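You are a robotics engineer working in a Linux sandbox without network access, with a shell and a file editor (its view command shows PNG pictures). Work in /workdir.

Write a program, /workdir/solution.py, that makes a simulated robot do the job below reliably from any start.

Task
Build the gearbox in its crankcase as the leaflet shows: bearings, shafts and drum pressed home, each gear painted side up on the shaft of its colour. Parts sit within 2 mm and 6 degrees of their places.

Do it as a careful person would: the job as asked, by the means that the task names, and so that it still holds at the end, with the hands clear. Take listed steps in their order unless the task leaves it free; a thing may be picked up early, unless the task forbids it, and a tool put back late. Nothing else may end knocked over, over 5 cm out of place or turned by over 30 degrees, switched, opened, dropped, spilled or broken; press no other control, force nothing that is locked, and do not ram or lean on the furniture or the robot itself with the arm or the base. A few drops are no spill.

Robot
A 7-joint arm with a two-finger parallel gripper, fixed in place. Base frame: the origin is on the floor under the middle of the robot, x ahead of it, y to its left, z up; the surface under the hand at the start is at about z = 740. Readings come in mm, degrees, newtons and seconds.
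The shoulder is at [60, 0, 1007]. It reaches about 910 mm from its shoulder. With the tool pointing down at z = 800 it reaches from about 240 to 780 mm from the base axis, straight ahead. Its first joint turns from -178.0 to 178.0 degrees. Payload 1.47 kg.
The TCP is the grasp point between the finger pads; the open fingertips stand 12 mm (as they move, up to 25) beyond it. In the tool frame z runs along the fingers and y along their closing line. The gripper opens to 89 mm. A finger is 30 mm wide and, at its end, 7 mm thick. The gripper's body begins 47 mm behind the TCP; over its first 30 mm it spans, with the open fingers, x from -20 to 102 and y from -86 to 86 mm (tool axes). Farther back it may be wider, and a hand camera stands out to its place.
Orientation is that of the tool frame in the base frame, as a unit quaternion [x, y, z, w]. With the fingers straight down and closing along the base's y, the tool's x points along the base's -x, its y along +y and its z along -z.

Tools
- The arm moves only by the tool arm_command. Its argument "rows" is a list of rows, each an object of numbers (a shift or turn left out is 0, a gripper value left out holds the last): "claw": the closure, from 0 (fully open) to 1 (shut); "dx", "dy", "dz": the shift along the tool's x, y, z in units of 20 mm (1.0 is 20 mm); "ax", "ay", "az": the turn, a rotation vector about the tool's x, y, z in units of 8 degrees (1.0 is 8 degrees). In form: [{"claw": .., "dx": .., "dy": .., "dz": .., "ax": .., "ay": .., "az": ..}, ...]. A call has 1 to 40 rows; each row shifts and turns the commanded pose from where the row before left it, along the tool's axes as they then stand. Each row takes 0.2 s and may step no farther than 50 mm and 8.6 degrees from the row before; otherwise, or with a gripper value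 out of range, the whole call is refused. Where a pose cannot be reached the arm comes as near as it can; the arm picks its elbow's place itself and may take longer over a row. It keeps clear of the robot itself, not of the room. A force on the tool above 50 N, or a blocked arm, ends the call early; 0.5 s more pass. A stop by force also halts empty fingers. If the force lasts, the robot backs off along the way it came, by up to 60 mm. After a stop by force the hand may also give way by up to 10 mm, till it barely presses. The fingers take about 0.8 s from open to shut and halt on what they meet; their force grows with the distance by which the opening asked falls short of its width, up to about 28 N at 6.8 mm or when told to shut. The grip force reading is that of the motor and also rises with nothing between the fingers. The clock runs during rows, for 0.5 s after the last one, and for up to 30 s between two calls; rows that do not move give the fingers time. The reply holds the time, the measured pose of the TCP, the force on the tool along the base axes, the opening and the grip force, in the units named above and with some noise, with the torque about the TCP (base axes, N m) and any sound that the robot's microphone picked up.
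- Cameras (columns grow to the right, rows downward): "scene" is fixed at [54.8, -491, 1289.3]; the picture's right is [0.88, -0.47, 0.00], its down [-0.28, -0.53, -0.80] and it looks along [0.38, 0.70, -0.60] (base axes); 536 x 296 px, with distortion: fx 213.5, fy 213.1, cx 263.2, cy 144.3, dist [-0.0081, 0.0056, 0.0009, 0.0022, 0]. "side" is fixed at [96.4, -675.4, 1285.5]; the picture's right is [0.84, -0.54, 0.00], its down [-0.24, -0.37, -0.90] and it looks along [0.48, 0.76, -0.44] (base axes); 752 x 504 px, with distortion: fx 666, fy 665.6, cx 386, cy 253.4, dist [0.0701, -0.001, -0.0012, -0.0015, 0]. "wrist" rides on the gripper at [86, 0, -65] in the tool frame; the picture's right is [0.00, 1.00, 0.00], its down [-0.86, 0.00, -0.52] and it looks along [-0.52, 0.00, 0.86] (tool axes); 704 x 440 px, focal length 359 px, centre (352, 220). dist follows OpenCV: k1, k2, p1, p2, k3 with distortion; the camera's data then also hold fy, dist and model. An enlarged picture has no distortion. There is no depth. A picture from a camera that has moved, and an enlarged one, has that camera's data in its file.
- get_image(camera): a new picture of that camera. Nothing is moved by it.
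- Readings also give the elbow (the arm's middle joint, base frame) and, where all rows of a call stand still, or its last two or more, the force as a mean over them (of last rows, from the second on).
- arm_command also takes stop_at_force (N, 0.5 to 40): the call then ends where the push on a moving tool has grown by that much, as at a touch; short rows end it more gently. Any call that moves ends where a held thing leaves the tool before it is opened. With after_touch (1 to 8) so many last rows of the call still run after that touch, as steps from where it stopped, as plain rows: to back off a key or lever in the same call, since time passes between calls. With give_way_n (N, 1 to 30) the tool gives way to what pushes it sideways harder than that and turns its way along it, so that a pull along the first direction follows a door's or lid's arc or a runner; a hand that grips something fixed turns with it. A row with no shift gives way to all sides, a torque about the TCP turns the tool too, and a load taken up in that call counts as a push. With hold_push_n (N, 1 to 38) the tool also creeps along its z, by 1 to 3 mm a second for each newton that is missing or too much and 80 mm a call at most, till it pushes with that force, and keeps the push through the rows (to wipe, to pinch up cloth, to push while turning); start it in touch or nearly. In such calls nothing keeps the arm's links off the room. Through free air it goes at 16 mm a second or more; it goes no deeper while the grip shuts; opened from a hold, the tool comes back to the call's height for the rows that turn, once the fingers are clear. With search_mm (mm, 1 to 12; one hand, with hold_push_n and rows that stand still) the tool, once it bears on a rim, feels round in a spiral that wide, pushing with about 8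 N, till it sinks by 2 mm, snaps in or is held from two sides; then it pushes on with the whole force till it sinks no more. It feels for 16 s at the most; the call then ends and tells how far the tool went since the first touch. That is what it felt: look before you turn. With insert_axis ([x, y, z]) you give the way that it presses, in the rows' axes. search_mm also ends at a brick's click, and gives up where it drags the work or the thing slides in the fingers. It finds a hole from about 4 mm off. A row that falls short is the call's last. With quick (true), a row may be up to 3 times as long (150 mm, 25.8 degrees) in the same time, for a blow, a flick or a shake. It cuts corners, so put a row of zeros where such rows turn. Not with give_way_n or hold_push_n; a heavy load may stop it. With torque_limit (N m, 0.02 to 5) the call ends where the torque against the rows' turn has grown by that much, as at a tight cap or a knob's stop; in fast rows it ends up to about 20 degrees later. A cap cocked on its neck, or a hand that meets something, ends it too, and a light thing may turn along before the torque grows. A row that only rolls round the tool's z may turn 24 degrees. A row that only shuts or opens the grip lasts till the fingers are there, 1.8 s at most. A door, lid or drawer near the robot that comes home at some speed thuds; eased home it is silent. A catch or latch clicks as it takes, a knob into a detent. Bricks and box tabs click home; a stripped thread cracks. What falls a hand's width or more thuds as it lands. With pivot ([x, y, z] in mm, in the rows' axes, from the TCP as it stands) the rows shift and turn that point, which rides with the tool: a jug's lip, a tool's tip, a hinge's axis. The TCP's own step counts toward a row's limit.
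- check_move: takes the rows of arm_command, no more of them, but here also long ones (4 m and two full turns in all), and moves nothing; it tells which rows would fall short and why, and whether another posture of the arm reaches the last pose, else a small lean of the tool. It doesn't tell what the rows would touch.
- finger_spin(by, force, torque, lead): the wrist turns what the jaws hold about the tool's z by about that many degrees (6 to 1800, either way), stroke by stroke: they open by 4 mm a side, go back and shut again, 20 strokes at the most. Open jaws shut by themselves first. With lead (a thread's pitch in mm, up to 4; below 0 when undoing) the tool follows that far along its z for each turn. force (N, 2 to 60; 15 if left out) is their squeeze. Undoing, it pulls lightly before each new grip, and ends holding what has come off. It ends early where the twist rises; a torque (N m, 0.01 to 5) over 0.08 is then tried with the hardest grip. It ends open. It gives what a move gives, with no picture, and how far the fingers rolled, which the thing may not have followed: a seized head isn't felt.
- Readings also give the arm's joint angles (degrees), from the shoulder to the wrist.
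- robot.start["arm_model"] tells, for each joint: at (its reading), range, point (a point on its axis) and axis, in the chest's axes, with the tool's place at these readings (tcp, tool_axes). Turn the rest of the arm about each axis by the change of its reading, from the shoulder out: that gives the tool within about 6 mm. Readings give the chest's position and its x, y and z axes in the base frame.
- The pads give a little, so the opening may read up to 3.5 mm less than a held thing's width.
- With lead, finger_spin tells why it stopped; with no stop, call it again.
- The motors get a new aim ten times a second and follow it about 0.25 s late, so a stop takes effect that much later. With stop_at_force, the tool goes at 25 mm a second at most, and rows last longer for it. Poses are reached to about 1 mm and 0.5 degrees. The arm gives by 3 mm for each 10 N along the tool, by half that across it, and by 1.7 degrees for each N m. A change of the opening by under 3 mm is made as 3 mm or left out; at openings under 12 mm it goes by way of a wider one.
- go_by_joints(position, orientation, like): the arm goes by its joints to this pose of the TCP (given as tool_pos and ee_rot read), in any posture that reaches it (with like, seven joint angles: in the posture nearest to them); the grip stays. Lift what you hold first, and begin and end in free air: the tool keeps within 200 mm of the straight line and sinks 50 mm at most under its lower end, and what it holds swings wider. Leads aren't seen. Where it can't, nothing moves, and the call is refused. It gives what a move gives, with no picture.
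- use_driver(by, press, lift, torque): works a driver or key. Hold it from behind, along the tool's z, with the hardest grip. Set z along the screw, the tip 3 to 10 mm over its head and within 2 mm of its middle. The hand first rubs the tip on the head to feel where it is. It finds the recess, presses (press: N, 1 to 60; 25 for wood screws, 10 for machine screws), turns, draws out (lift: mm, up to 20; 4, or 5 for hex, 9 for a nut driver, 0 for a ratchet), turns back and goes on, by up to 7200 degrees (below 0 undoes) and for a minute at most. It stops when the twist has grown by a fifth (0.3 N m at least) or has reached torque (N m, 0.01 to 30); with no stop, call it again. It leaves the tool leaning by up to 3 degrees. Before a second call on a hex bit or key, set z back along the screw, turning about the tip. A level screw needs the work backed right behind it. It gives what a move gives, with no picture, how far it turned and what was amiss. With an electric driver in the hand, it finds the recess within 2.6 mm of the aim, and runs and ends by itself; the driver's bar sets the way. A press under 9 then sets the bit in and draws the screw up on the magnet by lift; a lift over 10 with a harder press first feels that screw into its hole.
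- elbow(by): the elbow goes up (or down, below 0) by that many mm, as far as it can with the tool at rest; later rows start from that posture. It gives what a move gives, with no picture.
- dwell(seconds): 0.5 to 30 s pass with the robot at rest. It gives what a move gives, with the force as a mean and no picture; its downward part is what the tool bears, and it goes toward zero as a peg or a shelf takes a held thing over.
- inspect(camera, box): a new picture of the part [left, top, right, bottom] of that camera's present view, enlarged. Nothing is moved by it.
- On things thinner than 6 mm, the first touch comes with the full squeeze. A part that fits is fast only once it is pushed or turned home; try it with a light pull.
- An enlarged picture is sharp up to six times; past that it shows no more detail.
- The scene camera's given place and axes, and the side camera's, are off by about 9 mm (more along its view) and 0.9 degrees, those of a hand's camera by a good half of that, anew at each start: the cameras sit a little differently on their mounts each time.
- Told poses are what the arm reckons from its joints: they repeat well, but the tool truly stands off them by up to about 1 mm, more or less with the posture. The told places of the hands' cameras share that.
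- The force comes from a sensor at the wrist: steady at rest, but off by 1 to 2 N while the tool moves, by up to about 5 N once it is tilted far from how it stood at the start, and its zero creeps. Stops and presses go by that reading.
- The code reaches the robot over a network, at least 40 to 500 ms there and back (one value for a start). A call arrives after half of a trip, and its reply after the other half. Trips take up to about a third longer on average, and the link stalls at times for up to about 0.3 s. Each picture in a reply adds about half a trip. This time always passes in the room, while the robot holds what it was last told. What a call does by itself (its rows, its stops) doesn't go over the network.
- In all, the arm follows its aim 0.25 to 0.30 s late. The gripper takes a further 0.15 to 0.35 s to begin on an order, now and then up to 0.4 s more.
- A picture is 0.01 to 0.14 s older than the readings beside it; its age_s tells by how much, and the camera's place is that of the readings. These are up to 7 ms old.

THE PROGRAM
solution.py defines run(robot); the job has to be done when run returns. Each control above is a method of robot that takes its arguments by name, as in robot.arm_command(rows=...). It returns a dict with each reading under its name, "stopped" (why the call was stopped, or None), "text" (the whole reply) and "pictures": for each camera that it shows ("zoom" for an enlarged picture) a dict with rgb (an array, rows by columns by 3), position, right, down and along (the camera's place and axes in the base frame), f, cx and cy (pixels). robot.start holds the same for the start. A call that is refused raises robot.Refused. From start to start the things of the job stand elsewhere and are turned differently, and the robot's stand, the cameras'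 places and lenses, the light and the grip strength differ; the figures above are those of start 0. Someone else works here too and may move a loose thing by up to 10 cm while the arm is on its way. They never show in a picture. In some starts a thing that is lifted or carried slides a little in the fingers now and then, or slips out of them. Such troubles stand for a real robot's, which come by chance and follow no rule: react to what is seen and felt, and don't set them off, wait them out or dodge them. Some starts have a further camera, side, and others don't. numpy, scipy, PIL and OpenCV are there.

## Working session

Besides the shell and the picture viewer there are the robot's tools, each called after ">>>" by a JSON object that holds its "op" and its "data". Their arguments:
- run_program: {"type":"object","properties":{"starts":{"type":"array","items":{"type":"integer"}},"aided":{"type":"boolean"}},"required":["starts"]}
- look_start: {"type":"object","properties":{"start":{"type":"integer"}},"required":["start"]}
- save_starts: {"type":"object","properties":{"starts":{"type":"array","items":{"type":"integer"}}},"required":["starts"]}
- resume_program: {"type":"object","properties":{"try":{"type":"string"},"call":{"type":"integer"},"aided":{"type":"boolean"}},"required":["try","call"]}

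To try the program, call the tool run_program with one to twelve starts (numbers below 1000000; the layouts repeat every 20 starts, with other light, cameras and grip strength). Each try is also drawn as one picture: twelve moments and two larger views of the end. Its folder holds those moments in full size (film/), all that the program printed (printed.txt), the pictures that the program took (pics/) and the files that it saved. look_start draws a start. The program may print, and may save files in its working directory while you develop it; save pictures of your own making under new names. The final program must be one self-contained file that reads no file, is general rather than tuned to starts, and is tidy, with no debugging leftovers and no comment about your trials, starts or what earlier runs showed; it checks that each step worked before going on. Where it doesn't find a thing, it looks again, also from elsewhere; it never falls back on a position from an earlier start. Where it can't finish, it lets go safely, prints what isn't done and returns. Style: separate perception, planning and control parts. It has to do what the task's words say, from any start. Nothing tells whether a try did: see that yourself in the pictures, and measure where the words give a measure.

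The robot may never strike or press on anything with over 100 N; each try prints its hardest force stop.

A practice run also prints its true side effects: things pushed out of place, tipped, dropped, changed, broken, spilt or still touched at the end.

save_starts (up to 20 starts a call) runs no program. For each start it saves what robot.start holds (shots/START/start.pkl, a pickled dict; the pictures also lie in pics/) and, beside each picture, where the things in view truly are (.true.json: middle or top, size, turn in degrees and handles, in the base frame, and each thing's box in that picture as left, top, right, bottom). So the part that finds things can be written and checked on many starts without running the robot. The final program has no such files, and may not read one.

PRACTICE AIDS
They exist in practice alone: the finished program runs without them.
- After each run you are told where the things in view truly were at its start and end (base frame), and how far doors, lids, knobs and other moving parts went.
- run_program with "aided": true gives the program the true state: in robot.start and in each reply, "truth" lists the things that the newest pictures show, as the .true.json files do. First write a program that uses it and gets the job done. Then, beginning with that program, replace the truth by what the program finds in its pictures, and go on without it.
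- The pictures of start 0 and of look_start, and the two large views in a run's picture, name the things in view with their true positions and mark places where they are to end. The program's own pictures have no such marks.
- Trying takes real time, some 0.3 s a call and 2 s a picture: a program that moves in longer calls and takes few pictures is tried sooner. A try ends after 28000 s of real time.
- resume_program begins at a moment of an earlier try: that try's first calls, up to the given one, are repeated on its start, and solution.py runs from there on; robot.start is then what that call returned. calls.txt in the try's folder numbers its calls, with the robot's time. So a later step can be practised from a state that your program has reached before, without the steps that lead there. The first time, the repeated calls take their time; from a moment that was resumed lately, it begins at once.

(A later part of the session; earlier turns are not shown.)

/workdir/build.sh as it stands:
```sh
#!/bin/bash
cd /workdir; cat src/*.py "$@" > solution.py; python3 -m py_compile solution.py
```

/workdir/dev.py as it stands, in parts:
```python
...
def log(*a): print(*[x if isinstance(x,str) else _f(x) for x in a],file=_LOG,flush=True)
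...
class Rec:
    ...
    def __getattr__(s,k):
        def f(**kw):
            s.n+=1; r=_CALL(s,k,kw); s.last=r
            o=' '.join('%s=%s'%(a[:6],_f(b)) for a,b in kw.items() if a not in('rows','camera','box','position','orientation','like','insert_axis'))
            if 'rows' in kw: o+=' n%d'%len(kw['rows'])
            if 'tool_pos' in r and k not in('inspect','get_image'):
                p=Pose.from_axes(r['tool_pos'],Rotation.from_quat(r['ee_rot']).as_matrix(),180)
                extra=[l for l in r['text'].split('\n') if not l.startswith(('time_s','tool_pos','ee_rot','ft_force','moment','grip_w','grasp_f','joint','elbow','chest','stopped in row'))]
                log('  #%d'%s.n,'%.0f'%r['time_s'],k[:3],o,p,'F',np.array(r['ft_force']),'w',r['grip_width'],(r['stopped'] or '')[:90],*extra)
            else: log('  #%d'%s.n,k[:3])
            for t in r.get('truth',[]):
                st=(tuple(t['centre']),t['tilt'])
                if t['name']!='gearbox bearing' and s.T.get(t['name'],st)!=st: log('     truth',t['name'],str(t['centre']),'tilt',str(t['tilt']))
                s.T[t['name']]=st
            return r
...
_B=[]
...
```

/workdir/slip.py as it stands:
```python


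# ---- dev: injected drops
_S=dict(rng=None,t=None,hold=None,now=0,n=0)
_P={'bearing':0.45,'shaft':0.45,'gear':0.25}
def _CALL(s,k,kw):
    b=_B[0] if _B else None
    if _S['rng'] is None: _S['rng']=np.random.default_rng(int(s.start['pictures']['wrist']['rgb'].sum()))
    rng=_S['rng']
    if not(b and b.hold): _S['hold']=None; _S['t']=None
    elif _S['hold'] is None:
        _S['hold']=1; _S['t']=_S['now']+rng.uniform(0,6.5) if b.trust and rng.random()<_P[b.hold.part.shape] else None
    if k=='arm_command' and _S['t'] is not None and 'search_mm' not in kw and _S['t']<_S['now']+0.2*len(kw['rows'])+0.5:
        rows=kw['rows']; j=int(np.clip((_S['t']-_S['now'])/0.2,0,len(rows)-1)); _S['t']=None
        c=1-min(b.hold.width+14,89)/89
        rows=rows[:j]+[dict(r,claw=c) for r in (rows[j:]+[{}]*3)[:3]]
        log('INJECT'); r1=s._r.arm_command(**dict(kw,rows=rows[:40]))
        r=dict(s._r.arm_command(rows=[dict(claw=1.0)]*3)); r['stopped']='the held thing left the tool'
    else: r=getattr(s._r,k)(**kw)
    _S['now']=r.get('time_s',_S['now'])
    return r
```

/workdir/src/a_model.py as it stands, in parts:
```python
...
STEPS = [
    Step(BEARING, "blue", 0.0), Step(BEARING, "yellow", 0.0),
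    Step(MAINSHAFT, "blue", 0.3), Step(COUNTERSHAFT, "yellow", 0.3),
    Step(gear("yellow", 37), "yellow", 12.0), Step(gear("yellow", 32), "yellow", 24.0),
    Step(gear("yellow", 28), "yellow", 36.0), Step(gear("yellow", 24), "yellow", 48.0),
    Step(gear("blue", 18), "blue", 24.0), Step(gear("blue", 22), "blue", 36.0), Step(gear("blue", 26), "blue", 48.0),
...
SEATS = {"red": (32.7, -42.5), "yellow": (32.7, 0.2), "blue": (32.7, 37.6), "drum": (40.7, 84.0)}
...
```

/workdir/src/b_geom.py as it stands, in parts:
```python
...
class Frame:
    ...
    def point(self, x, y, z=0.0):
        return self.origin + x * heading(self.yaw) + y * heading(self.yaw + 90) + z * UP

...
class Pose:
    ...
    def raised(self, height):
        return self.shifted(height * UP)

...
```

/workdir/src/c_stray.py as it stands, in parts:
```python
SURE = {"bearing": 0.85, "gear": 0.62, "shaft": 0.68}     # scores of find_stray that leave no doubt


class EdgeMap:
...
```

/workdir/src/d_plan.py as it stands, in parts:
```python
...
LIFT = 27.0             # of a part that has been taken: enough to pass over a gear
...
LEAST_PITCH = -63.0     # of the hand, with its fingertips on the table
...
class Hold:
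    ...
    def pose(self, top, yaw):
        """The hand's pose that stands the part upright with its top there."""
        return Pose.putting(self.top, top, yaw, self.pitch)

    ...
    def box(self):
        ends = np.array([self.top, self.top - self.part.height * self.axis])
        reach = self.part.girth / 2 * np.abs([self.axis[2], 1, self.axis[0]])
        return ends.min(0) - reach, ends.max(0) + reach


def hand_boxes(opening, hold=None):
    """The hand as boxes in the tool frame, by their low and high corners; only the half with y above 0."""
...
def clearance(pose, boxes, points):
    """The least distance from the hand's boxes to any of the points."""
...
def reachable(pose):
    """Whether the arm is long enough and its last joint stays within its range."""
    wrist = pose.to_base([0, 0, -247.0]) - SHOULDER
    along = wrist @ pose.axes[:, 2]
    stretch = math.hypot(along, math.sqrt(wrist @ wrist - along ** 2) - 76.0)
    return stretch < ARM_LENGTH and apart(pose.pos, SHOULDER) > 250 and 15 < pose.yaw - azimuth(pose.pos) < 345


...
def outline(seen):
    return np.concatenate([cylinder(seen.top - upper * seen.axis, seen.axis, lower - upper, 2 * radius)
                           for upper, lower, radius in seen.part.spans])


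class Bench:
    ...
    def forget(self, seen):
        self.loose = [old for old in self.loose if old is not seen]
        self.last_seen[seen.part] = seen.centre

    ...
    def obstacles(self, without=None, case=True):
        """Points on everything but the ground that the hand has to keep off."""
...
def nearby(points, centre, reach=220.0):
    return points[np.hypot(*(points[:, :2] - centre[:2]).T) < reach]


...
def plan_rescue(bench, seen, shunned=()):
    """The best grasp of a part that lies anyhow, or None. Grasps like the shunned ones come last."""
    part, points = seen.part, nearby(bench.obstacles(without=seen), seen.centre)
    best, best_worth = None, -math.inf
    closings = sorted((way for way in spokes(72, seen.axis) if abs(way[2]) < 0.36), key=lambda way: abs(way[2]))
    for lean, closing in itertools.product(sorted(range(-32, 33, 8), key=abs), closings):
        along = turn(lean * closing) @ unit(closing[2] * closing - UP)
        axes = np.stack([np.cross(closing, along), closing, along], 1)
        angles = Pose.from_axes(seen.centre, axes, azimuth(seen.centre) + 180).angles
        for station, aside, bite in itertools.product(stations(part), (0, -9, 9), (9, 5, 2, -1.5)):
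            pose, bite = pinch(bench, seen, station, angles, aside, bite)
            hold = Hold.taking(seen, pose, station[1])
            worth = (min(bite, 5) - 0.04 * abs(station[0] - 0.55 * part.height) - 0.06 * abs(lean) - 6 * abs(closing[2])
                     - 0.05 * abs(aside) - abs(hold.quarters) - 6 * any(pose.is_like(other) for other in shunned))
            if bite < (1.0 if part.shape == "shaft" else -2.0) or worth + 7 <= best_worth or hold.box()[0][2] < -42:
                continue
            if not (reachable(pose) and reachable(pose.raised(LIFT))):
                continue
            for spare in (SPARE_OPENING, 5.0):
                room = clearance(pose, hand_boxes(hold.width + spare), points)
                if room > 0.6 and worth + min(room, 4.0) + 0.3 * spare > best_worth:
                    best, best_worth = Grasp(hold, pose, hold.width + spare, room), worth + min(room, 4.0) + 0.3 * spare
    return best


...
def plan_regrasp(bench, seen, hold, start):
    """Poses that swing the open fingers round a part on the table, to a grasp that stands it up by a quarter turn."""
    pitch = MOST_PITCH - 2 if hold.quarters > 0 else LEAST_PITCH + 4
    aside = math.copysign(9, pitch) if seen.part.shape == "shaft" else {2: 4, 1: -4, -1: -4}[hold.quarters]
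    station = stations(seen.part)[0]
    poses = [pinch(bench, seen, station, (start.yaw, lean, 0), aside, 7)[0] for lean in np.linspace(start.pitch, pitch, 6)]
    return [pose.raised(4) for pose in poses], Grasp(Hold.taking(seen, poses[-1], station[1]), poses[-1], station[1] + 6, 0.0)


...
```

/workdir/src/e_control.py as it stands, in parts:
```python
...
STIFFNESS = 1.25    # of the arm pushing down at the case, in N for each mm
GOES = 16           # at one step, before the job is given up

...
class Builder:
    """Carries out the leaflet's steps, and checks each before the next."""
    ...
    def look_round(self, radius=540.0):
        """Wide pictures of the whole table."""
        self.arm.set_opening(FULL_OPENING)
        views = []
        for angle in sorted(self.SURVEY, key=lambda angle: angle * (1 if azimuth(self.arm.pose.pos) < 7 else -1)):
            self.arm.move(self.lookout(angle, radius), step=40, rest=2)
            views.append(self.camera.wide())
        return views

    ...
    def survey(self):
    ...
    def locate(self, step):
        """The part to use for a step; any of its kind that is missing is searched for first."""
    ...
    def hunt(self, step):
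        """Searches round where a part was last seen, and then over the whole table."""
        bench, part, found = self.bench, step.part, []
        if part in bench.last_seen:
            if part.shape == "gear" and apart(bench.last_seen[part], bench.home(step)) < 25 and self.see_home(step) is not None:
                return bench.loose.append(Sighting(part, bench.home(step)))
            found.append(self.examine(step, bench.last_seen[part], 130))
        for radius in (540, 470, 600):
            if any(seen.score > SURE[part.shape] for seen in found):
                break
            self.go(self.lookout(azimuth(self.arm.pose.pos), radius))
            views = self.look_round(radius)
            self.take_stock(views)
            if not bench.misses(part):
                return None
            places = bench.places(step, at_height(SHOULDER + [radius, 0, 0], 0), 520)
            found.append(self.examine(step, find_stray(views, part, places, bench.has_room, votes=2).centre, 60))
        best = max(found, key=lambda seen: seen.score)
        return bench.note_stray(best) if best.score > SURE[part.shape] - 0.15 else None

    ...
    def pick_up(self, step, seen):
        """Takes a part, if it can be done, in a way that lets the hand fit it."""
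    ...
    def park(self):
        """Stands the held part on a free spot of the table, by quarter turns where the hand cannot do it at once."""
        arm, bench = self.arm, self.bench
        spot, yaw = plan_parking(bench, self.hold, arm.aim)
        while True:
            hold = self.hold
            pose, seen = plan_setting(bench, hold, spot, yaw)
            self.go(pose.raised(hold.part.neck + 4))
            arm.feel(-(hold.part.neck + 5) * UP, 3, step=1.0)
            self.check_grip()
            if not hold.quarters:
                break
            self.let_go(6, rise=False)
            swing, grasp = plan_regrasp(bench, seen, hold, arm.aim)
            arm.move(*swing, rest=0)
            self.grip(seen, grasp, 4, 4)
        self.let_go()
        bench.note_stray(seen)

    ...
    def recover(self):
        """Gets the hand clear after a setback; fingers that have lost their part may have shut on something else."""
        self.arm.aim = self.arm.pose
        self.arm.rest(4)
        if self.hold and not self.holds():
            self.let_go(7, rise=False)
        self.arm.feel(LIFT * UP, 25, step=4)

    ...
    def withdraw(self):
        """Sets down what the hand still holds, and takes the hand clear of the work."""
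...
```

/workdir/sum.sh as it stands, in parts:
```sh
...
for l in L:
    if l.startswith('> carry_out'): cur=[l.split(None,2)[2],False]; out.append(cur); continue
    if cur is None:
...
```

```bash
cd /workdir && ./sum.sh runs/015_* | cut -c1-1300
```

```text
== runs/015_start100
   countershaft>yellow p-2.0 d(-0.3 -0.2 -0.0 0) INJ !held thing left tool !countershaft cannot be made out in  PARK p0.0 d(0.1 -0.4 0.0 0) INJ search[1.7,-5.3,-3.2] !countershaft did not go into its seat d(7.1 -0.7 3.8 0) search[-5.9,1.7,-3.3] !countershaft did not go into its seat PARK !countershaft is no longer where it was seen HUNT X[469,40,783] 0.69 p0.0 d(-0.3 -0.4 0.0 0) snap@21.1
   yellow28>yellow p0.0 INJ !held thing left tool HUNT NOTHOME X[597,79,797] 0.74 ax[0.26,0.01,0.97] RESCUE p9.5 PARK p0.0 d(-0.1 -0.2 0.0 0)
   blue26>blue p0.0 d(0.3 -0.2 0.0 0) INJ !blue  left  HUNT
   kick-start spindle>red p-4.0 INJ !held thing left tool !kick-start spindle cannot be made out in  PARK p0.0 INJ !held thing left tool HUNT X[580,-95,747] 0.82 ax[0.99,-0.15,-0.06] RESCUE p-93.6 PARK p-61.2 p0.0 INJ !held thing left tool HUNT X[525,-38,747] 0.81 ax[0.79,0.61,-0.05] RESCUE p92.7 PARK p35.2 p35.2 p35.2 p35.2 p35.2 p35.2 p35.2 p35.2 p35.2 p35.2 p35.2 p35.2 p35.2 p35.2 p35.2 p35.2 p35.2 p35.2 p35.2 p35.2 p35.2 p35.2 p35.2 p35.2 p35.2 p35.2 p35.2 p35.2 p35.2 p35.2 p35.2 p35.2 p35.2 p35.2 p35.2 p35.2 p35.2 p35.2 p35.2 p35.2 p35.2 p35.2 p35.2 p35.2 p35.2 p35.2 p35.2 p35.2 p35.2 p35.2 p35.2 p35.2 p35.2 p35.2 p35.2 p35.2 p35.2 p35.2 p35.2 p35.2 p35.2 p35.2 p35.2 p35.2 p35.2 p35.2 p35.2 p35.2 p35.2 p35.2 p35.2 p35.2 p35.2 p35.2 p35.2 p35.2 p35.2 p35.2 p35.2 p35.2 p35.2 p35.2 p35.2 p35.2 p35.2 p35.2 p35.2 p35.2 p35.2 p35.2 p35.2 p35.2 p35.2 p35.2 p35.2 p35.2 p35.2 p35.2 p35.2 p35.2 p35.2 p35.2 p35.2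 p35.2 p35.2 p35.2 p35.2 p35.2 p35.2 p35.2 p35.2 p35.2 p35.2 p35.2 p35.2 p35.2 p35.2 p35.2 p35.2 p35.2 p35.2 p35.2 p35.2 p35.2 p35.2 p35.2 p35.2 p35.2 p35.2 p35.2 p35.2 p35.2 p35.2 p35.2 p35.2 p35.2 p35.2 p35.2 p35.2 p35.2 p35.2 p35.2 p35.2 p35.2 p35.2 p35.2 p35.2 p35.2 p35.2 p35.2 p35.2 p35.2 p35.2 p35.2 p35.2 p35.2 p35.2 p35.2 p35.2 p35.2 p35.2 p35.2 p35.2 p35.2 p35.2 p35.2 p
   steps 12 searches 3
== runs/015_start101
   yellow32>yellow p0.0 INJ !held thing left tool HUNT X[541,173,745] 0.88 ax[0.05,0.07,1.0] p0.0 d(0.1 0.1 0.0 0) search[-0.6,-0.3,0.0]
   blue18>blue p0.0 INJ !held thing left tool HUNT
   shift drum>drum p-10.0 INJ !held thing left tool HUNT X[648,54,827] 0.45 ax[-0.1,0.97,0.22] TAKE_STOCK X[696,264,757] 0.79 ax[-0.42,-0.91,-0.0] RESCUE p90.2 PARK p31.0 p0.0 d(-0.1 0.1 0.0 0) snap@20.4
   steps 14 searches 2
== runs/015_start102
   bearing>blue p0.0 INJ !held thing left tool HUNT X[635,74,791] 0.92 snap@24.8
   bearing>yellow p0.0 INJ !held thing left tool HUNT X[635,37,791] 0.92 snap@19.2
   yellow32>yellow p0.0 INJ !held thing left tool HUNT NOTHOME X[635,38,851] 0.85 ax[0.0,0.17,0.99] RESCUE p9.8 PARK p0.0 d(-0.5 0.0 0.0 0)
   yellow24>yellow p0.0 !stopped in row 6: held thing left tool; commanded  HUNT X[552,223,745] 0.84 p0.0 d(-1.3 0.0 0.0 0)
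   kick-start spindle>red p-6.0 d(-0.2 0.1 -0.0 0) INJ !held thing left tool !kick-start spindle cannot be made out in  PARK !stopped in row 12: held thing left tool; commanded HUNT X[522,-98,773] 0.67 TAKE_STOCK X[522,-98,774] 0.68 TAKE_STOCK X[522,-98,772] 0.69 p0.0 INJ !held thing left tool HUNT X[579,-115,748] 0.86 ax[0.65,-0.76,-0.06] RESCUE p-93.3 PARK p-61.2 !kick-start spindle did not come up in  HUNT X[430,-81,773] 0.64 TAKE_STOCK X[430,-80,773] 0.68 TAKE_STOCK X[430,-81,773] 0.65 TAKE_STOCK X[429,-81,772] 0.64 p0.0 d(-0.7 0.0 0.0 0) snap@22.0
   steps 14 searches 2
== runs/015_start107
   bearing>blue p0.0 d(-0.0 -0.0 0.0 0) INJ !bearing left  HUNT X[635,75,791] 0.93 ax[0.01,0.05,1.0] snap@24.4
   bearing>yellow p0.0 INJ !held thing left tool HUNT X[611,10,790] 0.94 RESCUE ! did not get down round bearing HUNT X[610,10,790] 0.94 RESCUE p24.0 PARK p0.0 d(0.1 -0.0 0.0 0) snap@19.2
   mainshaft>blue p0.0 INJ !held thing left tool HUNT X[706,-39,748] 0.75 ax[0.2,0.98,-0.07] RESCUE !mainshaft did not come up in  HUNT X[707,-39,747] 0.75 ax[0.21,0.97,-0.07] RESCUE p-109.8 PARK !stopped in row 4: held thing left tool; commanded  HUNT X[714,-35,748] 0.78 ax[0.24,0.97,-0.06] RESCUE p-93.6 PARK p-59.4 p0.0 INJ !held thing left tool !mainshaft cannot be made out in  PARK p0.0 INJ !held thing left tool HUNT X[578,37,789] 0.52 ax[-0.0,1.0,0.03] TAKE_STOCK X[438,33,747] 0.80 ax[-0.99,-0.1,-0.06] RESCUE p93.3 PARK p33.4 p0.0 !Unfinished('mainshaft could not be fitted PARK INJ !held thing left tool
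   steps 3 searches 0
```

```bash
cd /workdir && f() { n=$(grep -n "$2" $1/log.txt | head -1 | cut -d: -f1); sed -n "$((n-$3)),$((n))p" $1/log.txt | grep -v "^    view\| ins$\| get$" | sed 's/mean force.*//; s/the commanded pose.*//' | cut -c1-190; echo; }; f runs/015_start102 "did not come up" 22; f runs/015_start107 "did not come up" 9;  f runs/015_start107 "did not get down" 6; f runs/015_start100 "no longer" 16
```

```text
  #416 919 arm  n5 P[430.9,-81.9,775.2][78.2,33.1,-0.1] F [0.7,0.0,-0.1] w 17.50  
  #417 920 arm stop_a=6 n2 P[430.7,-82.1,771.0][78.2,33.1,-0.1] F [0.5,-0.1,-0.2] w 17.50 
  #418 922 arm  n4 P[430.7,-82.0,771.0][78.2,33.1,-0.1] F [0.4,-0.4,-0.3] w 12.00  
  #419 924 arm stop_a=15 n7 P[430.8,-81.9,797.9][78.2,33.1,-0.1] F [0.4,0.7,-1.0] w 12.00 
< grip None H([39.1,-0.0,3.87] p-61.2 q0)
  #420 929 arm  n20 P[436.5,-56.7,804.6][78.0,-61.0,0.1] F [0.5,0.4,-0.4] w 12.00  
  #421 935 arm stop_a=3 n30 P[436.3,-56.3,780.2][78.2,-61.1,0.3] F [0.5,0.4,0.3] w 12.00 stopped in row 26: the force on the tool changed by as much as was asked; the commanded po
  #422 937 arm  n4 P[436.3,-56.3,780.2][78.2,-61.1,0.3] F [0.2,0.5,0.2] w 21.60  
  #423 939 arm  n7 P[436.4,-56.9,852.5][78.2,-61.1,0.3] F [0.4,0.4,-0.1] w 21.60  
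< locate S(kick-start spindle [431.7,-79.0,774.3] 1.00)
> take  S(kick-start spindle [431.7,-79.0,774.3] 1.00) G(P[431.7,-79.0,808.4][90.0,0.0,0.0] o22 c25.0)
  #424 943 arm  n16 P[432.5,-78.8,853.6][89.8,-0.1,-0.2] F [0.8,0.4,-0.2] w 44.90  
< measure_mark Fit([431.47,-79.17,808.1] M0.00/4.83 1.00)
< look_closely Fit([431.47,-79.17,808.1] M0.00/4.83 1.00)
> grip  S(kick-start spindle [431.5,-79.2,774.3] 1.00) G(P[431.5,-79.2,808.4][90.0,0.0,0.0] o22 c25.0) 33.00 2
  #426 945 arm  n5 P[431.0,-78.8,841.3][89.8,-0.1,-0.2] F [0.9,0.2,-0.1] w 21.60  
  #427 948 arm stop_a=6 n9 P[431.3,-78.3,807.3][89.8,-0.1,-0.2] F [1.1,0.5,0.0] w 21.60 
  #428 950 arm  n4 P[431.3,-78.2,807.4][89.8,-0.2,0.2] F [0.7,0.7,-0.2] w 12.00  
  #429 952 arm stop_a=15 n7 P[431.6,-79.1,835.3][89.8,-0.3,0.2] F [0.3,0.4,-0.3] w 0.00 stopped in row 7: the held thing left the tool; 
  #430 954 arm  n4 P[431.6,-79.1,835.2][89.8,-0.3,0.2] F [0.6,0.4,-0.1] w 22.10  
< grip RAISED Setback('the kick-start spindle did not come up in the fingers')

< examine S(mainshaft [706.6,-39.2,748.5] 0.75 ax[0.2,0.98,-0.07])
< locate S(mainshaft [706.6,-39.2,748.5] 0.75 ax[0.2,0.98,-0.07])
> rescue  S(mainshaft [706.6,-39.2,748.5] 0.75 ax[0.2,0.98,-0.07])
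  #160 352 arm  n39 P[705.2,-60.2,815.0][77.5,-0.0,9.3] F [0.1,0.0,-0.6] w 18.40  
> grip  S(mainshaft [706.6,-39.2,748.5] 0.75 ax[0.2,0.98,-0.07]) G(P[705.4,-60.8,770.0][77.5,-0.0,9.2] o19 c0.7) 28 6
  #161 354 arm  n5 P[705.7,-60.6,798.1][77.5,-0.0,9.3] F [0.0,-0.1,-0.6] w 18.40  
  #162 356 arm stop_a=6 n8 P[705.7,-61.2,770.4][77.5,-0.0,9.3] F [0.1,0.0,1.0] w 18.90 
  #163 358 arm  n4 P[705.6,-61.1,769.6][77.5,0.1,9.2] F [0.2,-0.1,-0.5] w 18.90  
  #164 360 arm  n4 P[705.6,-61.1,769.7][77.5,0.1,9.2] F [0.1,0.0,-0.3] w 22.70  
< grip RAISED Setback('the mainshaft did not come up in the fingers')

< locate S(bearing [611.0,10.3,790.9] 0.94)
> rescue  S(bearing [611.0,10.3,790.9] 0.94)
  #87 185 arm  n27 P[602.3,8.1,856.7][195.1,-0.1,-0.1] F [0.0,0.1,0.1] w 41.60  
> grip  S(bearing [611.0,10.3,790.9] 0.94) G(P[602.4,8.0,812.0][195.0,-0.0,0.0] o42 c1.8) 28 6
  #88 186 arm  n5 P[602.0,8.1,840.6][195.1,-0.1,-0.1] F [0.0,0.2,0.1] w 41.60  
  #89 188 arm stop_a=6 n8 P[602.9,7.7,819.9][195.1,-0.1,-0.2] F [1.1,0.1,-0.3] w 41.60 stopped in row 8: the force on the tool changed by as much as was asked; the commanded pos
< grip RAISED Setback('the fingers did not get down round the bearing')

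  #140 341 arm stop_a=25 n7 P[627.7,47.7,918.5][89.7,-0.1,-0.1] F [-0.1,0.3,-0.8] w 12.90 
> park 
  #141 345 arm  n15 P[466.0,37.1,859.7][94.1,0.0,0.8] F [-0.2,0.4,-0.9] w 12.90  
  #142 347 arm  n3 P[465.9,37.1,859.7][94.1,0.0,0.8] F [-0.1,0.4,-0.9] w 12.90  
  #143 349 arm  n5 P[467.5,35.8,859.3][94.1,-0.1,-0.2] F [0.0,0.5,-0.6] w 12.90  
  #144 354 arm stop_a=3 n25 P[468.3,36.0,837.5][94.1,-0.1,-0.2] F [-0.1,0.4,0.8] w 12.90 stopped in row 25: the force on the tool changed by as much as was asked; the commanded po
  #145 357 arm  n4 P[468.3,36.0,837.5][94.1,-0.1,-0.2] F [-0.1,0.4,0.4] w 23.10  
  #146 359 arm  n6 P[467.4,36.0,867.7][94.1,-0.1,-0.2] F [0.2,0.1,0.2] w 23.10  
< locate S(countershaft [469.0,28.6,782.9] 1.00)
> take  S(countershaft [469.0,28.6,782.9] 1.00) G(P[469.0,28.6,831.0][90.0,0.0,0.0] o23 c25.0)
  #147 360 arm  n2 P[467.7,35.9,876.2][94.0,-0.1,-0.2] F [0.3,0.0,0.2] w 23.10 
  #148 363 arm  n7 P[469.2,28.4,876.3][89.8,0.2,0.0] F [-0.4,0.3,0.2] w 45.10  
< measure_mark None
< look_closely None
< take RAISED Setback('the countershaft is no longer where it was seen')
```

```bash
cd /workdir && python3 - <<'E'
p='src/e_control.py'; s=open(p).read()
s=s.replace("GOES = 16 ","GOES = 24 ")
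s=s.replace('''        while True:
            hold = self.hold
''','''        for turns_left in (3, 2, 1, 0):
            hold = self.hold
''').replace('''            if not hold.quarters:
                break
''','''            if not hold.quarters or not turns_left:
                break
''')
s=s.replace('''            if any(seen.score > SURE[part.shape] for seen in found):
                break
''','''            if settled(found):
                break
''')
s=s.replace("best.score > SURE[part.shape] - 0.15","best.score > SURE[part.shape] - DOUBT")
open(p,'w').write(s)
p='src/c_stray.py'; s=open(p).read()
s=s.replace('''that leave no doubt
''','''that leave no doubt
DOUBT = 0.15                                              # how far below these a find is still worth a try
''')
s=s.rstrip('\n')+'''


def settled(finds):
    """Whether a search may end: one find is sure, or two fair ones agree."""
    fair = [seen for seen in finds if seen.score > SURE[seen.part.shape] - DOUBT / 2]
    return (any(seen.score > SURE[seen.part.shape] for seen in finds)
            or any(np.linalg.norm(first.top - second.top) < 4 for first, second in itertools.combinations(fair, 2)))


'''
open(p,'w').write(s)
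p='src/d_plan.py'; s=open(p).read()
s=s.replace("MOST_PITCH - 2 if hold.quarters > 0 else LEAST_PITCH + 4","MOST_PITCH - 2 if hold.quarters > 0 else LEAST_PITCH + 2.5")
s=s.replace('''    part, points = seen.part, nearby(bench.obstacles(without=seen), seen.centre)
    best, best_worth = None, -math.inf
    closings''','''    part, body, points = seen.part, outline(seen), nearby(bench.obstacles(without=seen), seen.centre)
    best, best_worth = None, -math.inf
    closings''')
s=s.replace(''' or worth + 7 <= best_worth or hold.box()[0][2] < -42:
                continue
            if not (reachable(pose) and reachable(pose.raised(LIFT))):
''',''' or worth + 7 <= best_worth:
                continue
            if not (reachable(pose) and reachable(pose.raised(LIFT)) and clearance(pose, hand_boxes(hold.width + 2), body) > 0.5):
''')
open(p,'w').write(s)
p='dev.py'; s=open(p).read()
s=s.replace("s.n+=1; r=","s.n+=1; assert s.n<1100; r=")
open(p,'w').write(s)
p='slip.py'; s=open(p).read()
s=s.replace("if b.trust and rng.random()<_P[b.hold.part.shape] else None","if b.trust and _S['n']!=len(b.bench.fitted)+1 and rng.random()<_P[b.hold.part.shape] else None\n        if _S['t']: _S['n']=len(b.bench.fitted)+1")
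s=s.replace("*3)[:3]]","*3)[:3]]+[dict(claw=c)]*2")
s=s.replace("'bearing':0.45,'shaft':0.45,'gear':0.25","'bearing':0.5,'shaft':0.6,'gear':0.3")
open(p,'w').write(s)
E
cat > flip.py <<'E'


# ---- dev: flip gears on purpose, then let the program right them
def run(robot):
    rec=Rec(robot); b=Builder(rec); _B.append(b)
    try: flips(b,rec)
    except Exception: log(_tb.format_exc()); print(_tb.format_exc()[-300:])
def flips(b,rec):
    b.survey(); bench=b.bench
    bench.shaft_top=lambda seat: bench.case.point(*SEATS[seat],90)
    rng=np.random.default_rng(int(rec.start['pictures']['wrist']['rgb'].sum()))
    for k in (rng.choice([4,5]),rng.choice([6,7,10]),rng.choice([8,9,12])):
        step=STEPS[k]; log('> carry_out ',step)
        try:
            b.pick_up(step,b.locate(step)); h=b.hold
            b.hold=replace(h,top=h.top-h.part.height*h.axis,pitch=h.pitch-180); b.park(); bench.forget(bench.loose[-1])
            b.pick_up(step,b.locate(step)); b.park()
            b.pick_up(step,b.locate(step)); b.park()
        except Setback as e: print(e); b.recover(); b.hold and b.park()
    b.withdraw()
E
./build.sh dev.py flip.py
```

```text
(no output)
```

>>> {"op": "run_program", "data": {"starts": [120,121]}}

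```text
start 120: the program ran to its end; ended at 510 s after 210 calls; force stops 0; side effects: none; picture: runs/016_start120/film.png
truly, at the start (base frame, mm): biggest yellow-ringed gear middle [729.0, 323.0, 746.0], turned -121.0 degrees; big yellow-ringed gear middle [517.0, 132.0, 746.0], turned -128.0 degrees; small yellow-ringed gear middle [585.0, 210.0, 746.0], turned -95.0 degrees; smallest yellow-ringed gear middle [510.0, 366.0, 746.0], turned -124.0 degrees; small blue-ringed gear middle [609.0, -93.0, 746.0], turned -81.0 degrees; medium blue-ringed gear middle [538.0, 280.0, 746.0], turned -55.0 degrees; big blue-ringed gear middle [532.0, -48.0, 746.0], turned -76.0 degrees; red-ringed gear middle [676.0, -320.0, 746.0], turned -88.0 degrees; gearbox bearing middle [686.0, -114.0, 745.0], turned -112.0 degrees; gearbox bearing middle [452.0, -139.0, 745.0], turned -71.0 degrees; mainshaft middle [740.0, -140.0, 793.0], turned -90.0 degrees; countershaft middle [740.0, -190.0, 787.0], turned -90.0 degrees; kick-start spindle middle [740.0, -240.0, 778.0], turned -90.0 degrees; shift drum middle [740.0, -295.0, 782.0], turned -90.0 degrees
truly, at the end (base frame, mm): biggest yellow-ringed gear middle [397.0, 283.0, 746.0], turned -55.0 degrees; big yellow-ringed gear middle [517.0, 132.0, 746.0], turned -128.0 degrees; small yellow-ringed gear middle [585.0, 210.0, 746.0], turned -95.0 degrees; smallest yellow-ringed gear middle [500.0, 438.0, 746.0], turned -77.0 degrees; small blue-ringed gear middle [609.0, -93.0, 746.0], turned -81.0 degrees; medium blue-ringed gear middle [538.0, 280.0, 746.0], turned -55.0 degrees; big blue-ringed gear middle [532.0, -48.0, 746.0], turned -76.0 degrees; red-ringed gear middle [580.0,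 -278.0, 746.0], turned -72.0 degrees; gearbox bearing middle [686.0, -114.0, 745.0], turned -112.0 degrees; gearbox bearing middle [452.0, -139.0, 745.0], turned -71.0 degrees; mainshaft middle [740.0, -140.0, 793.0], turned -90.0 degrees; countershaft middle [740.0, -190.0, 787.0], turned -90.0 degrees; kick-start spindle middle [740.0, -240.0, 778.0], turned -90.0 degrees; shift drum middle [740.0, -295.0, 782.0], turned -90.0 degrees
the yellow gear with 24 teeth did not come up in the fingers

start 121: the program ran to its end; ended at 692 s after 266 calls; force stops 0; side effects: none; picture: runs/016_start121/film.png
truly, at the start (base frame, mm): biggest yellow-ringed gear middle [690.0, 370.0, 746.0], turned -70.0 degrees; big yellow-ringed gear middle [538.0, 172.0, 746.0], turned -69.0 degrees; small yellow-ringed gear middle [681.0, 265.0, 746.0], turned -81.0 degrees; smallest yellow-ringed gear middle [571.0, 387.0, 746.0], turned -97.0 degrees; small blue-ringed gear middle [636.0, -168.0, 746.0], turned -77.0 degrees; medium blue-ringed gear middle [528.0, 327.0, 746.0], turned -110.0 degrees; big blue-ringed gear middle [656.0, -99.0, 746.0], turned -108.0 degrees; red-ringed gear middle [526.0, -192.0, 746.0], turned -105.0 degrees; gearbox bearing middle [526.0, -116.0, 745.0], turned -59.0 degrees; gearbox bearing middle [605.0, -233.0, 745.0], turned -97.0 degrees; mainshaft middle [740.0, -140.0, 793.0], turned -90.0 degrees; countershaft middle [740.0, -190.0, 787.0], turned -90.0 degrees; kick-start spindle middle [740.0, -240.0, 778.0], turned -90.0 degrees; shift drum middle [740.0, -295.0, 782.0], turned -90.0 degrees
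truly, at the end (base frame, mm): biggest yellow-ringed gear middle [398.0, 327.0, 746.0], turned -17.0 degrees; big yellow-ringed gear middle [538.0, 172.0, 746.0], turned -69.0 degrees; small yellow-ringed gear middle [681.0, 265.0, 746.0], turned -81.0 degrees; smallest yellow-ringed gear middle [416.0, 131.0, 746.0], turned -65.0 degrees; small blue-ringed gear middle [636.0, -168.0, 746.0], turned -77.0 degrees; medium blue-ringed gear middle [528.0, 327.0, 746.0], turned -110.0 degrees; big blue-ringed gear middle [656.0, -99.0, 746.0], turned -108.0 degrees; red-ringed gear middle [431.0, -79.0, 746.0], turned -99.0 degrees; gearbox bearing middle [526.0, -116.0, 745.0], turned -59.0 degrees; gearbox bearing middle [605.0, -233.0, 745.0], turned -97.0 degrees; mainshaft middle [740.0, -140.0, 793.0], turned -90.0 degrees; countershaft middle [740.0, -190.0, 787.0], turned -90.0 degrees; kick-start spindle middle [740.0, -240.0, 778.0], turned -90.0 degrees; shift drum middle [740.0, -295.0, 782.0], turned -90.0 degrees
```

```bash
cd /workdir && ./sum.sh runs/016_* | cut -c1-700
```

```text
== runs/016_start120
   yellow37>yellow p8.0 PARK p-147.0 p-57.0 HUNT X[396,285,744] 0.93 ax[0.01,0.02,-1.0] RESCUE p-180.0 PARK p-147.0 p-57.0 p0.0 PARK
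   yellow24>yellow p0.0 PARK !yellow  did not come up in 
   red20>red p0.0 PARK p-147.0 p-57.0 HUNT X[581,-275,743] 0.92 ax[0.01,0.05,-1.0] RESCUE p-180.0 PARK p-147.0 p-57.0 p0.0 PARK
   steps 3 searches 0
== runs/016_start121
   yellow37>yellow p6.0 PARK p-147.0 p-57.0 HUNT X[398,326,745] 0.94 ax[-0.02,0.01,-1.0] RESCUE p-180.0 PARK p-147.0 p-57.0 p0.0 PARK
   yellow24>yellow p0.0 PARK p-147.0 p-57.0 HUNT X[418,127,745] 0.94 ax[0.05,-0.11,-0.99] RESCUE p-180.0 PARK p-147.0 p-57.0 p0.0 PARK
   red20>red p0.0 PARK p-147.0 p-57.0 HUNT X[431,-80,745] 0.94 ax[0.08,-0.05,-1.0] RESCUE p-180.0 PARK p-147.0 p-57.0 p0.0 PARK
   steps 3 searches 0
```

```bash
cd /workdir && f() { n=$(grep -n "$2" $1/log.txt | head -1 | cut -d: -f1); sed -n "$((n-$3)),$((n))p" $1/log.txt | grep -v "^    view\| ins$\| get$" | sed 's/mean force.*//; s/the commanded pose.*//; s/the force on the tool changed.*/TOUCH/' | cut -c1-170; echo; }; f runs/016_start120 "did not come up" 12
```

```text
  #116 267 arm stop_a=15 n7 P[509.1,365.7,793.1][90.0,0.1,-0.1] F [0.2,-0.3,-0.4] w 35.50 
< grip None H([0.45,-0.0,15.0] p0.0 q0)
> park 
  #117 271 arm  n13 P[505.5,430.7,780.4][133.7,-0.0,0.1] F [0.3,0.3,-0.4] w 35.50  
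  #118 274 arm stop_a=3 n15 P[505.5,431.0,765.8][133.8,-0.0,0.0] F [0.0,0.1,0.1] w 35.50 
  #119 276 arm  n4 P[505.5,431.2,765.1][133.8,-0.0,0.0] F [0.1,0.0,0.0] w 42.40  
  #120 279 arm  n12 P[513.0,423.5,773.0][133.8,33.0,0.0] F [0.1,0.1,0.0] w 42.40 
> grip  S(yellow24 [506.0,430.7,745.1] 1.00 ax[0.0,-0.0,-1.0]) G(P[512.9,423.6,769.2][133.9,33.0,0.0] o42 c0.0) 4 4
  #121 281 arm  n5 P[512.7,423.7,773.0][133.8,32.8,0.1] F [-0.1,0.1,0.4] w 42.40  
  #122 282 arm stop_a=6 n1 P[512.9,423.7,769.9][133.8,32.8,0.1] F [-0.1,0.1,0.4] w 42.40 
  #123 284 arm  n4 P[515.2,424.3,774.5][134.0,32.8,-0.5] F [1.3,-0.6,7.0] w 0.00  
  #124 286 arm  n4 P[515.1,424.0,774.9][134.0,32.9,-0.4] F [0.0,-0.1,0.2] w 42.40  
< grip RAISED Setback('the yellow gear with 24 teeth did not come up in the fingers')
```

```bash
cd /workdir && ./build.sh dev.py slip.py
```

```text
(no output)
```

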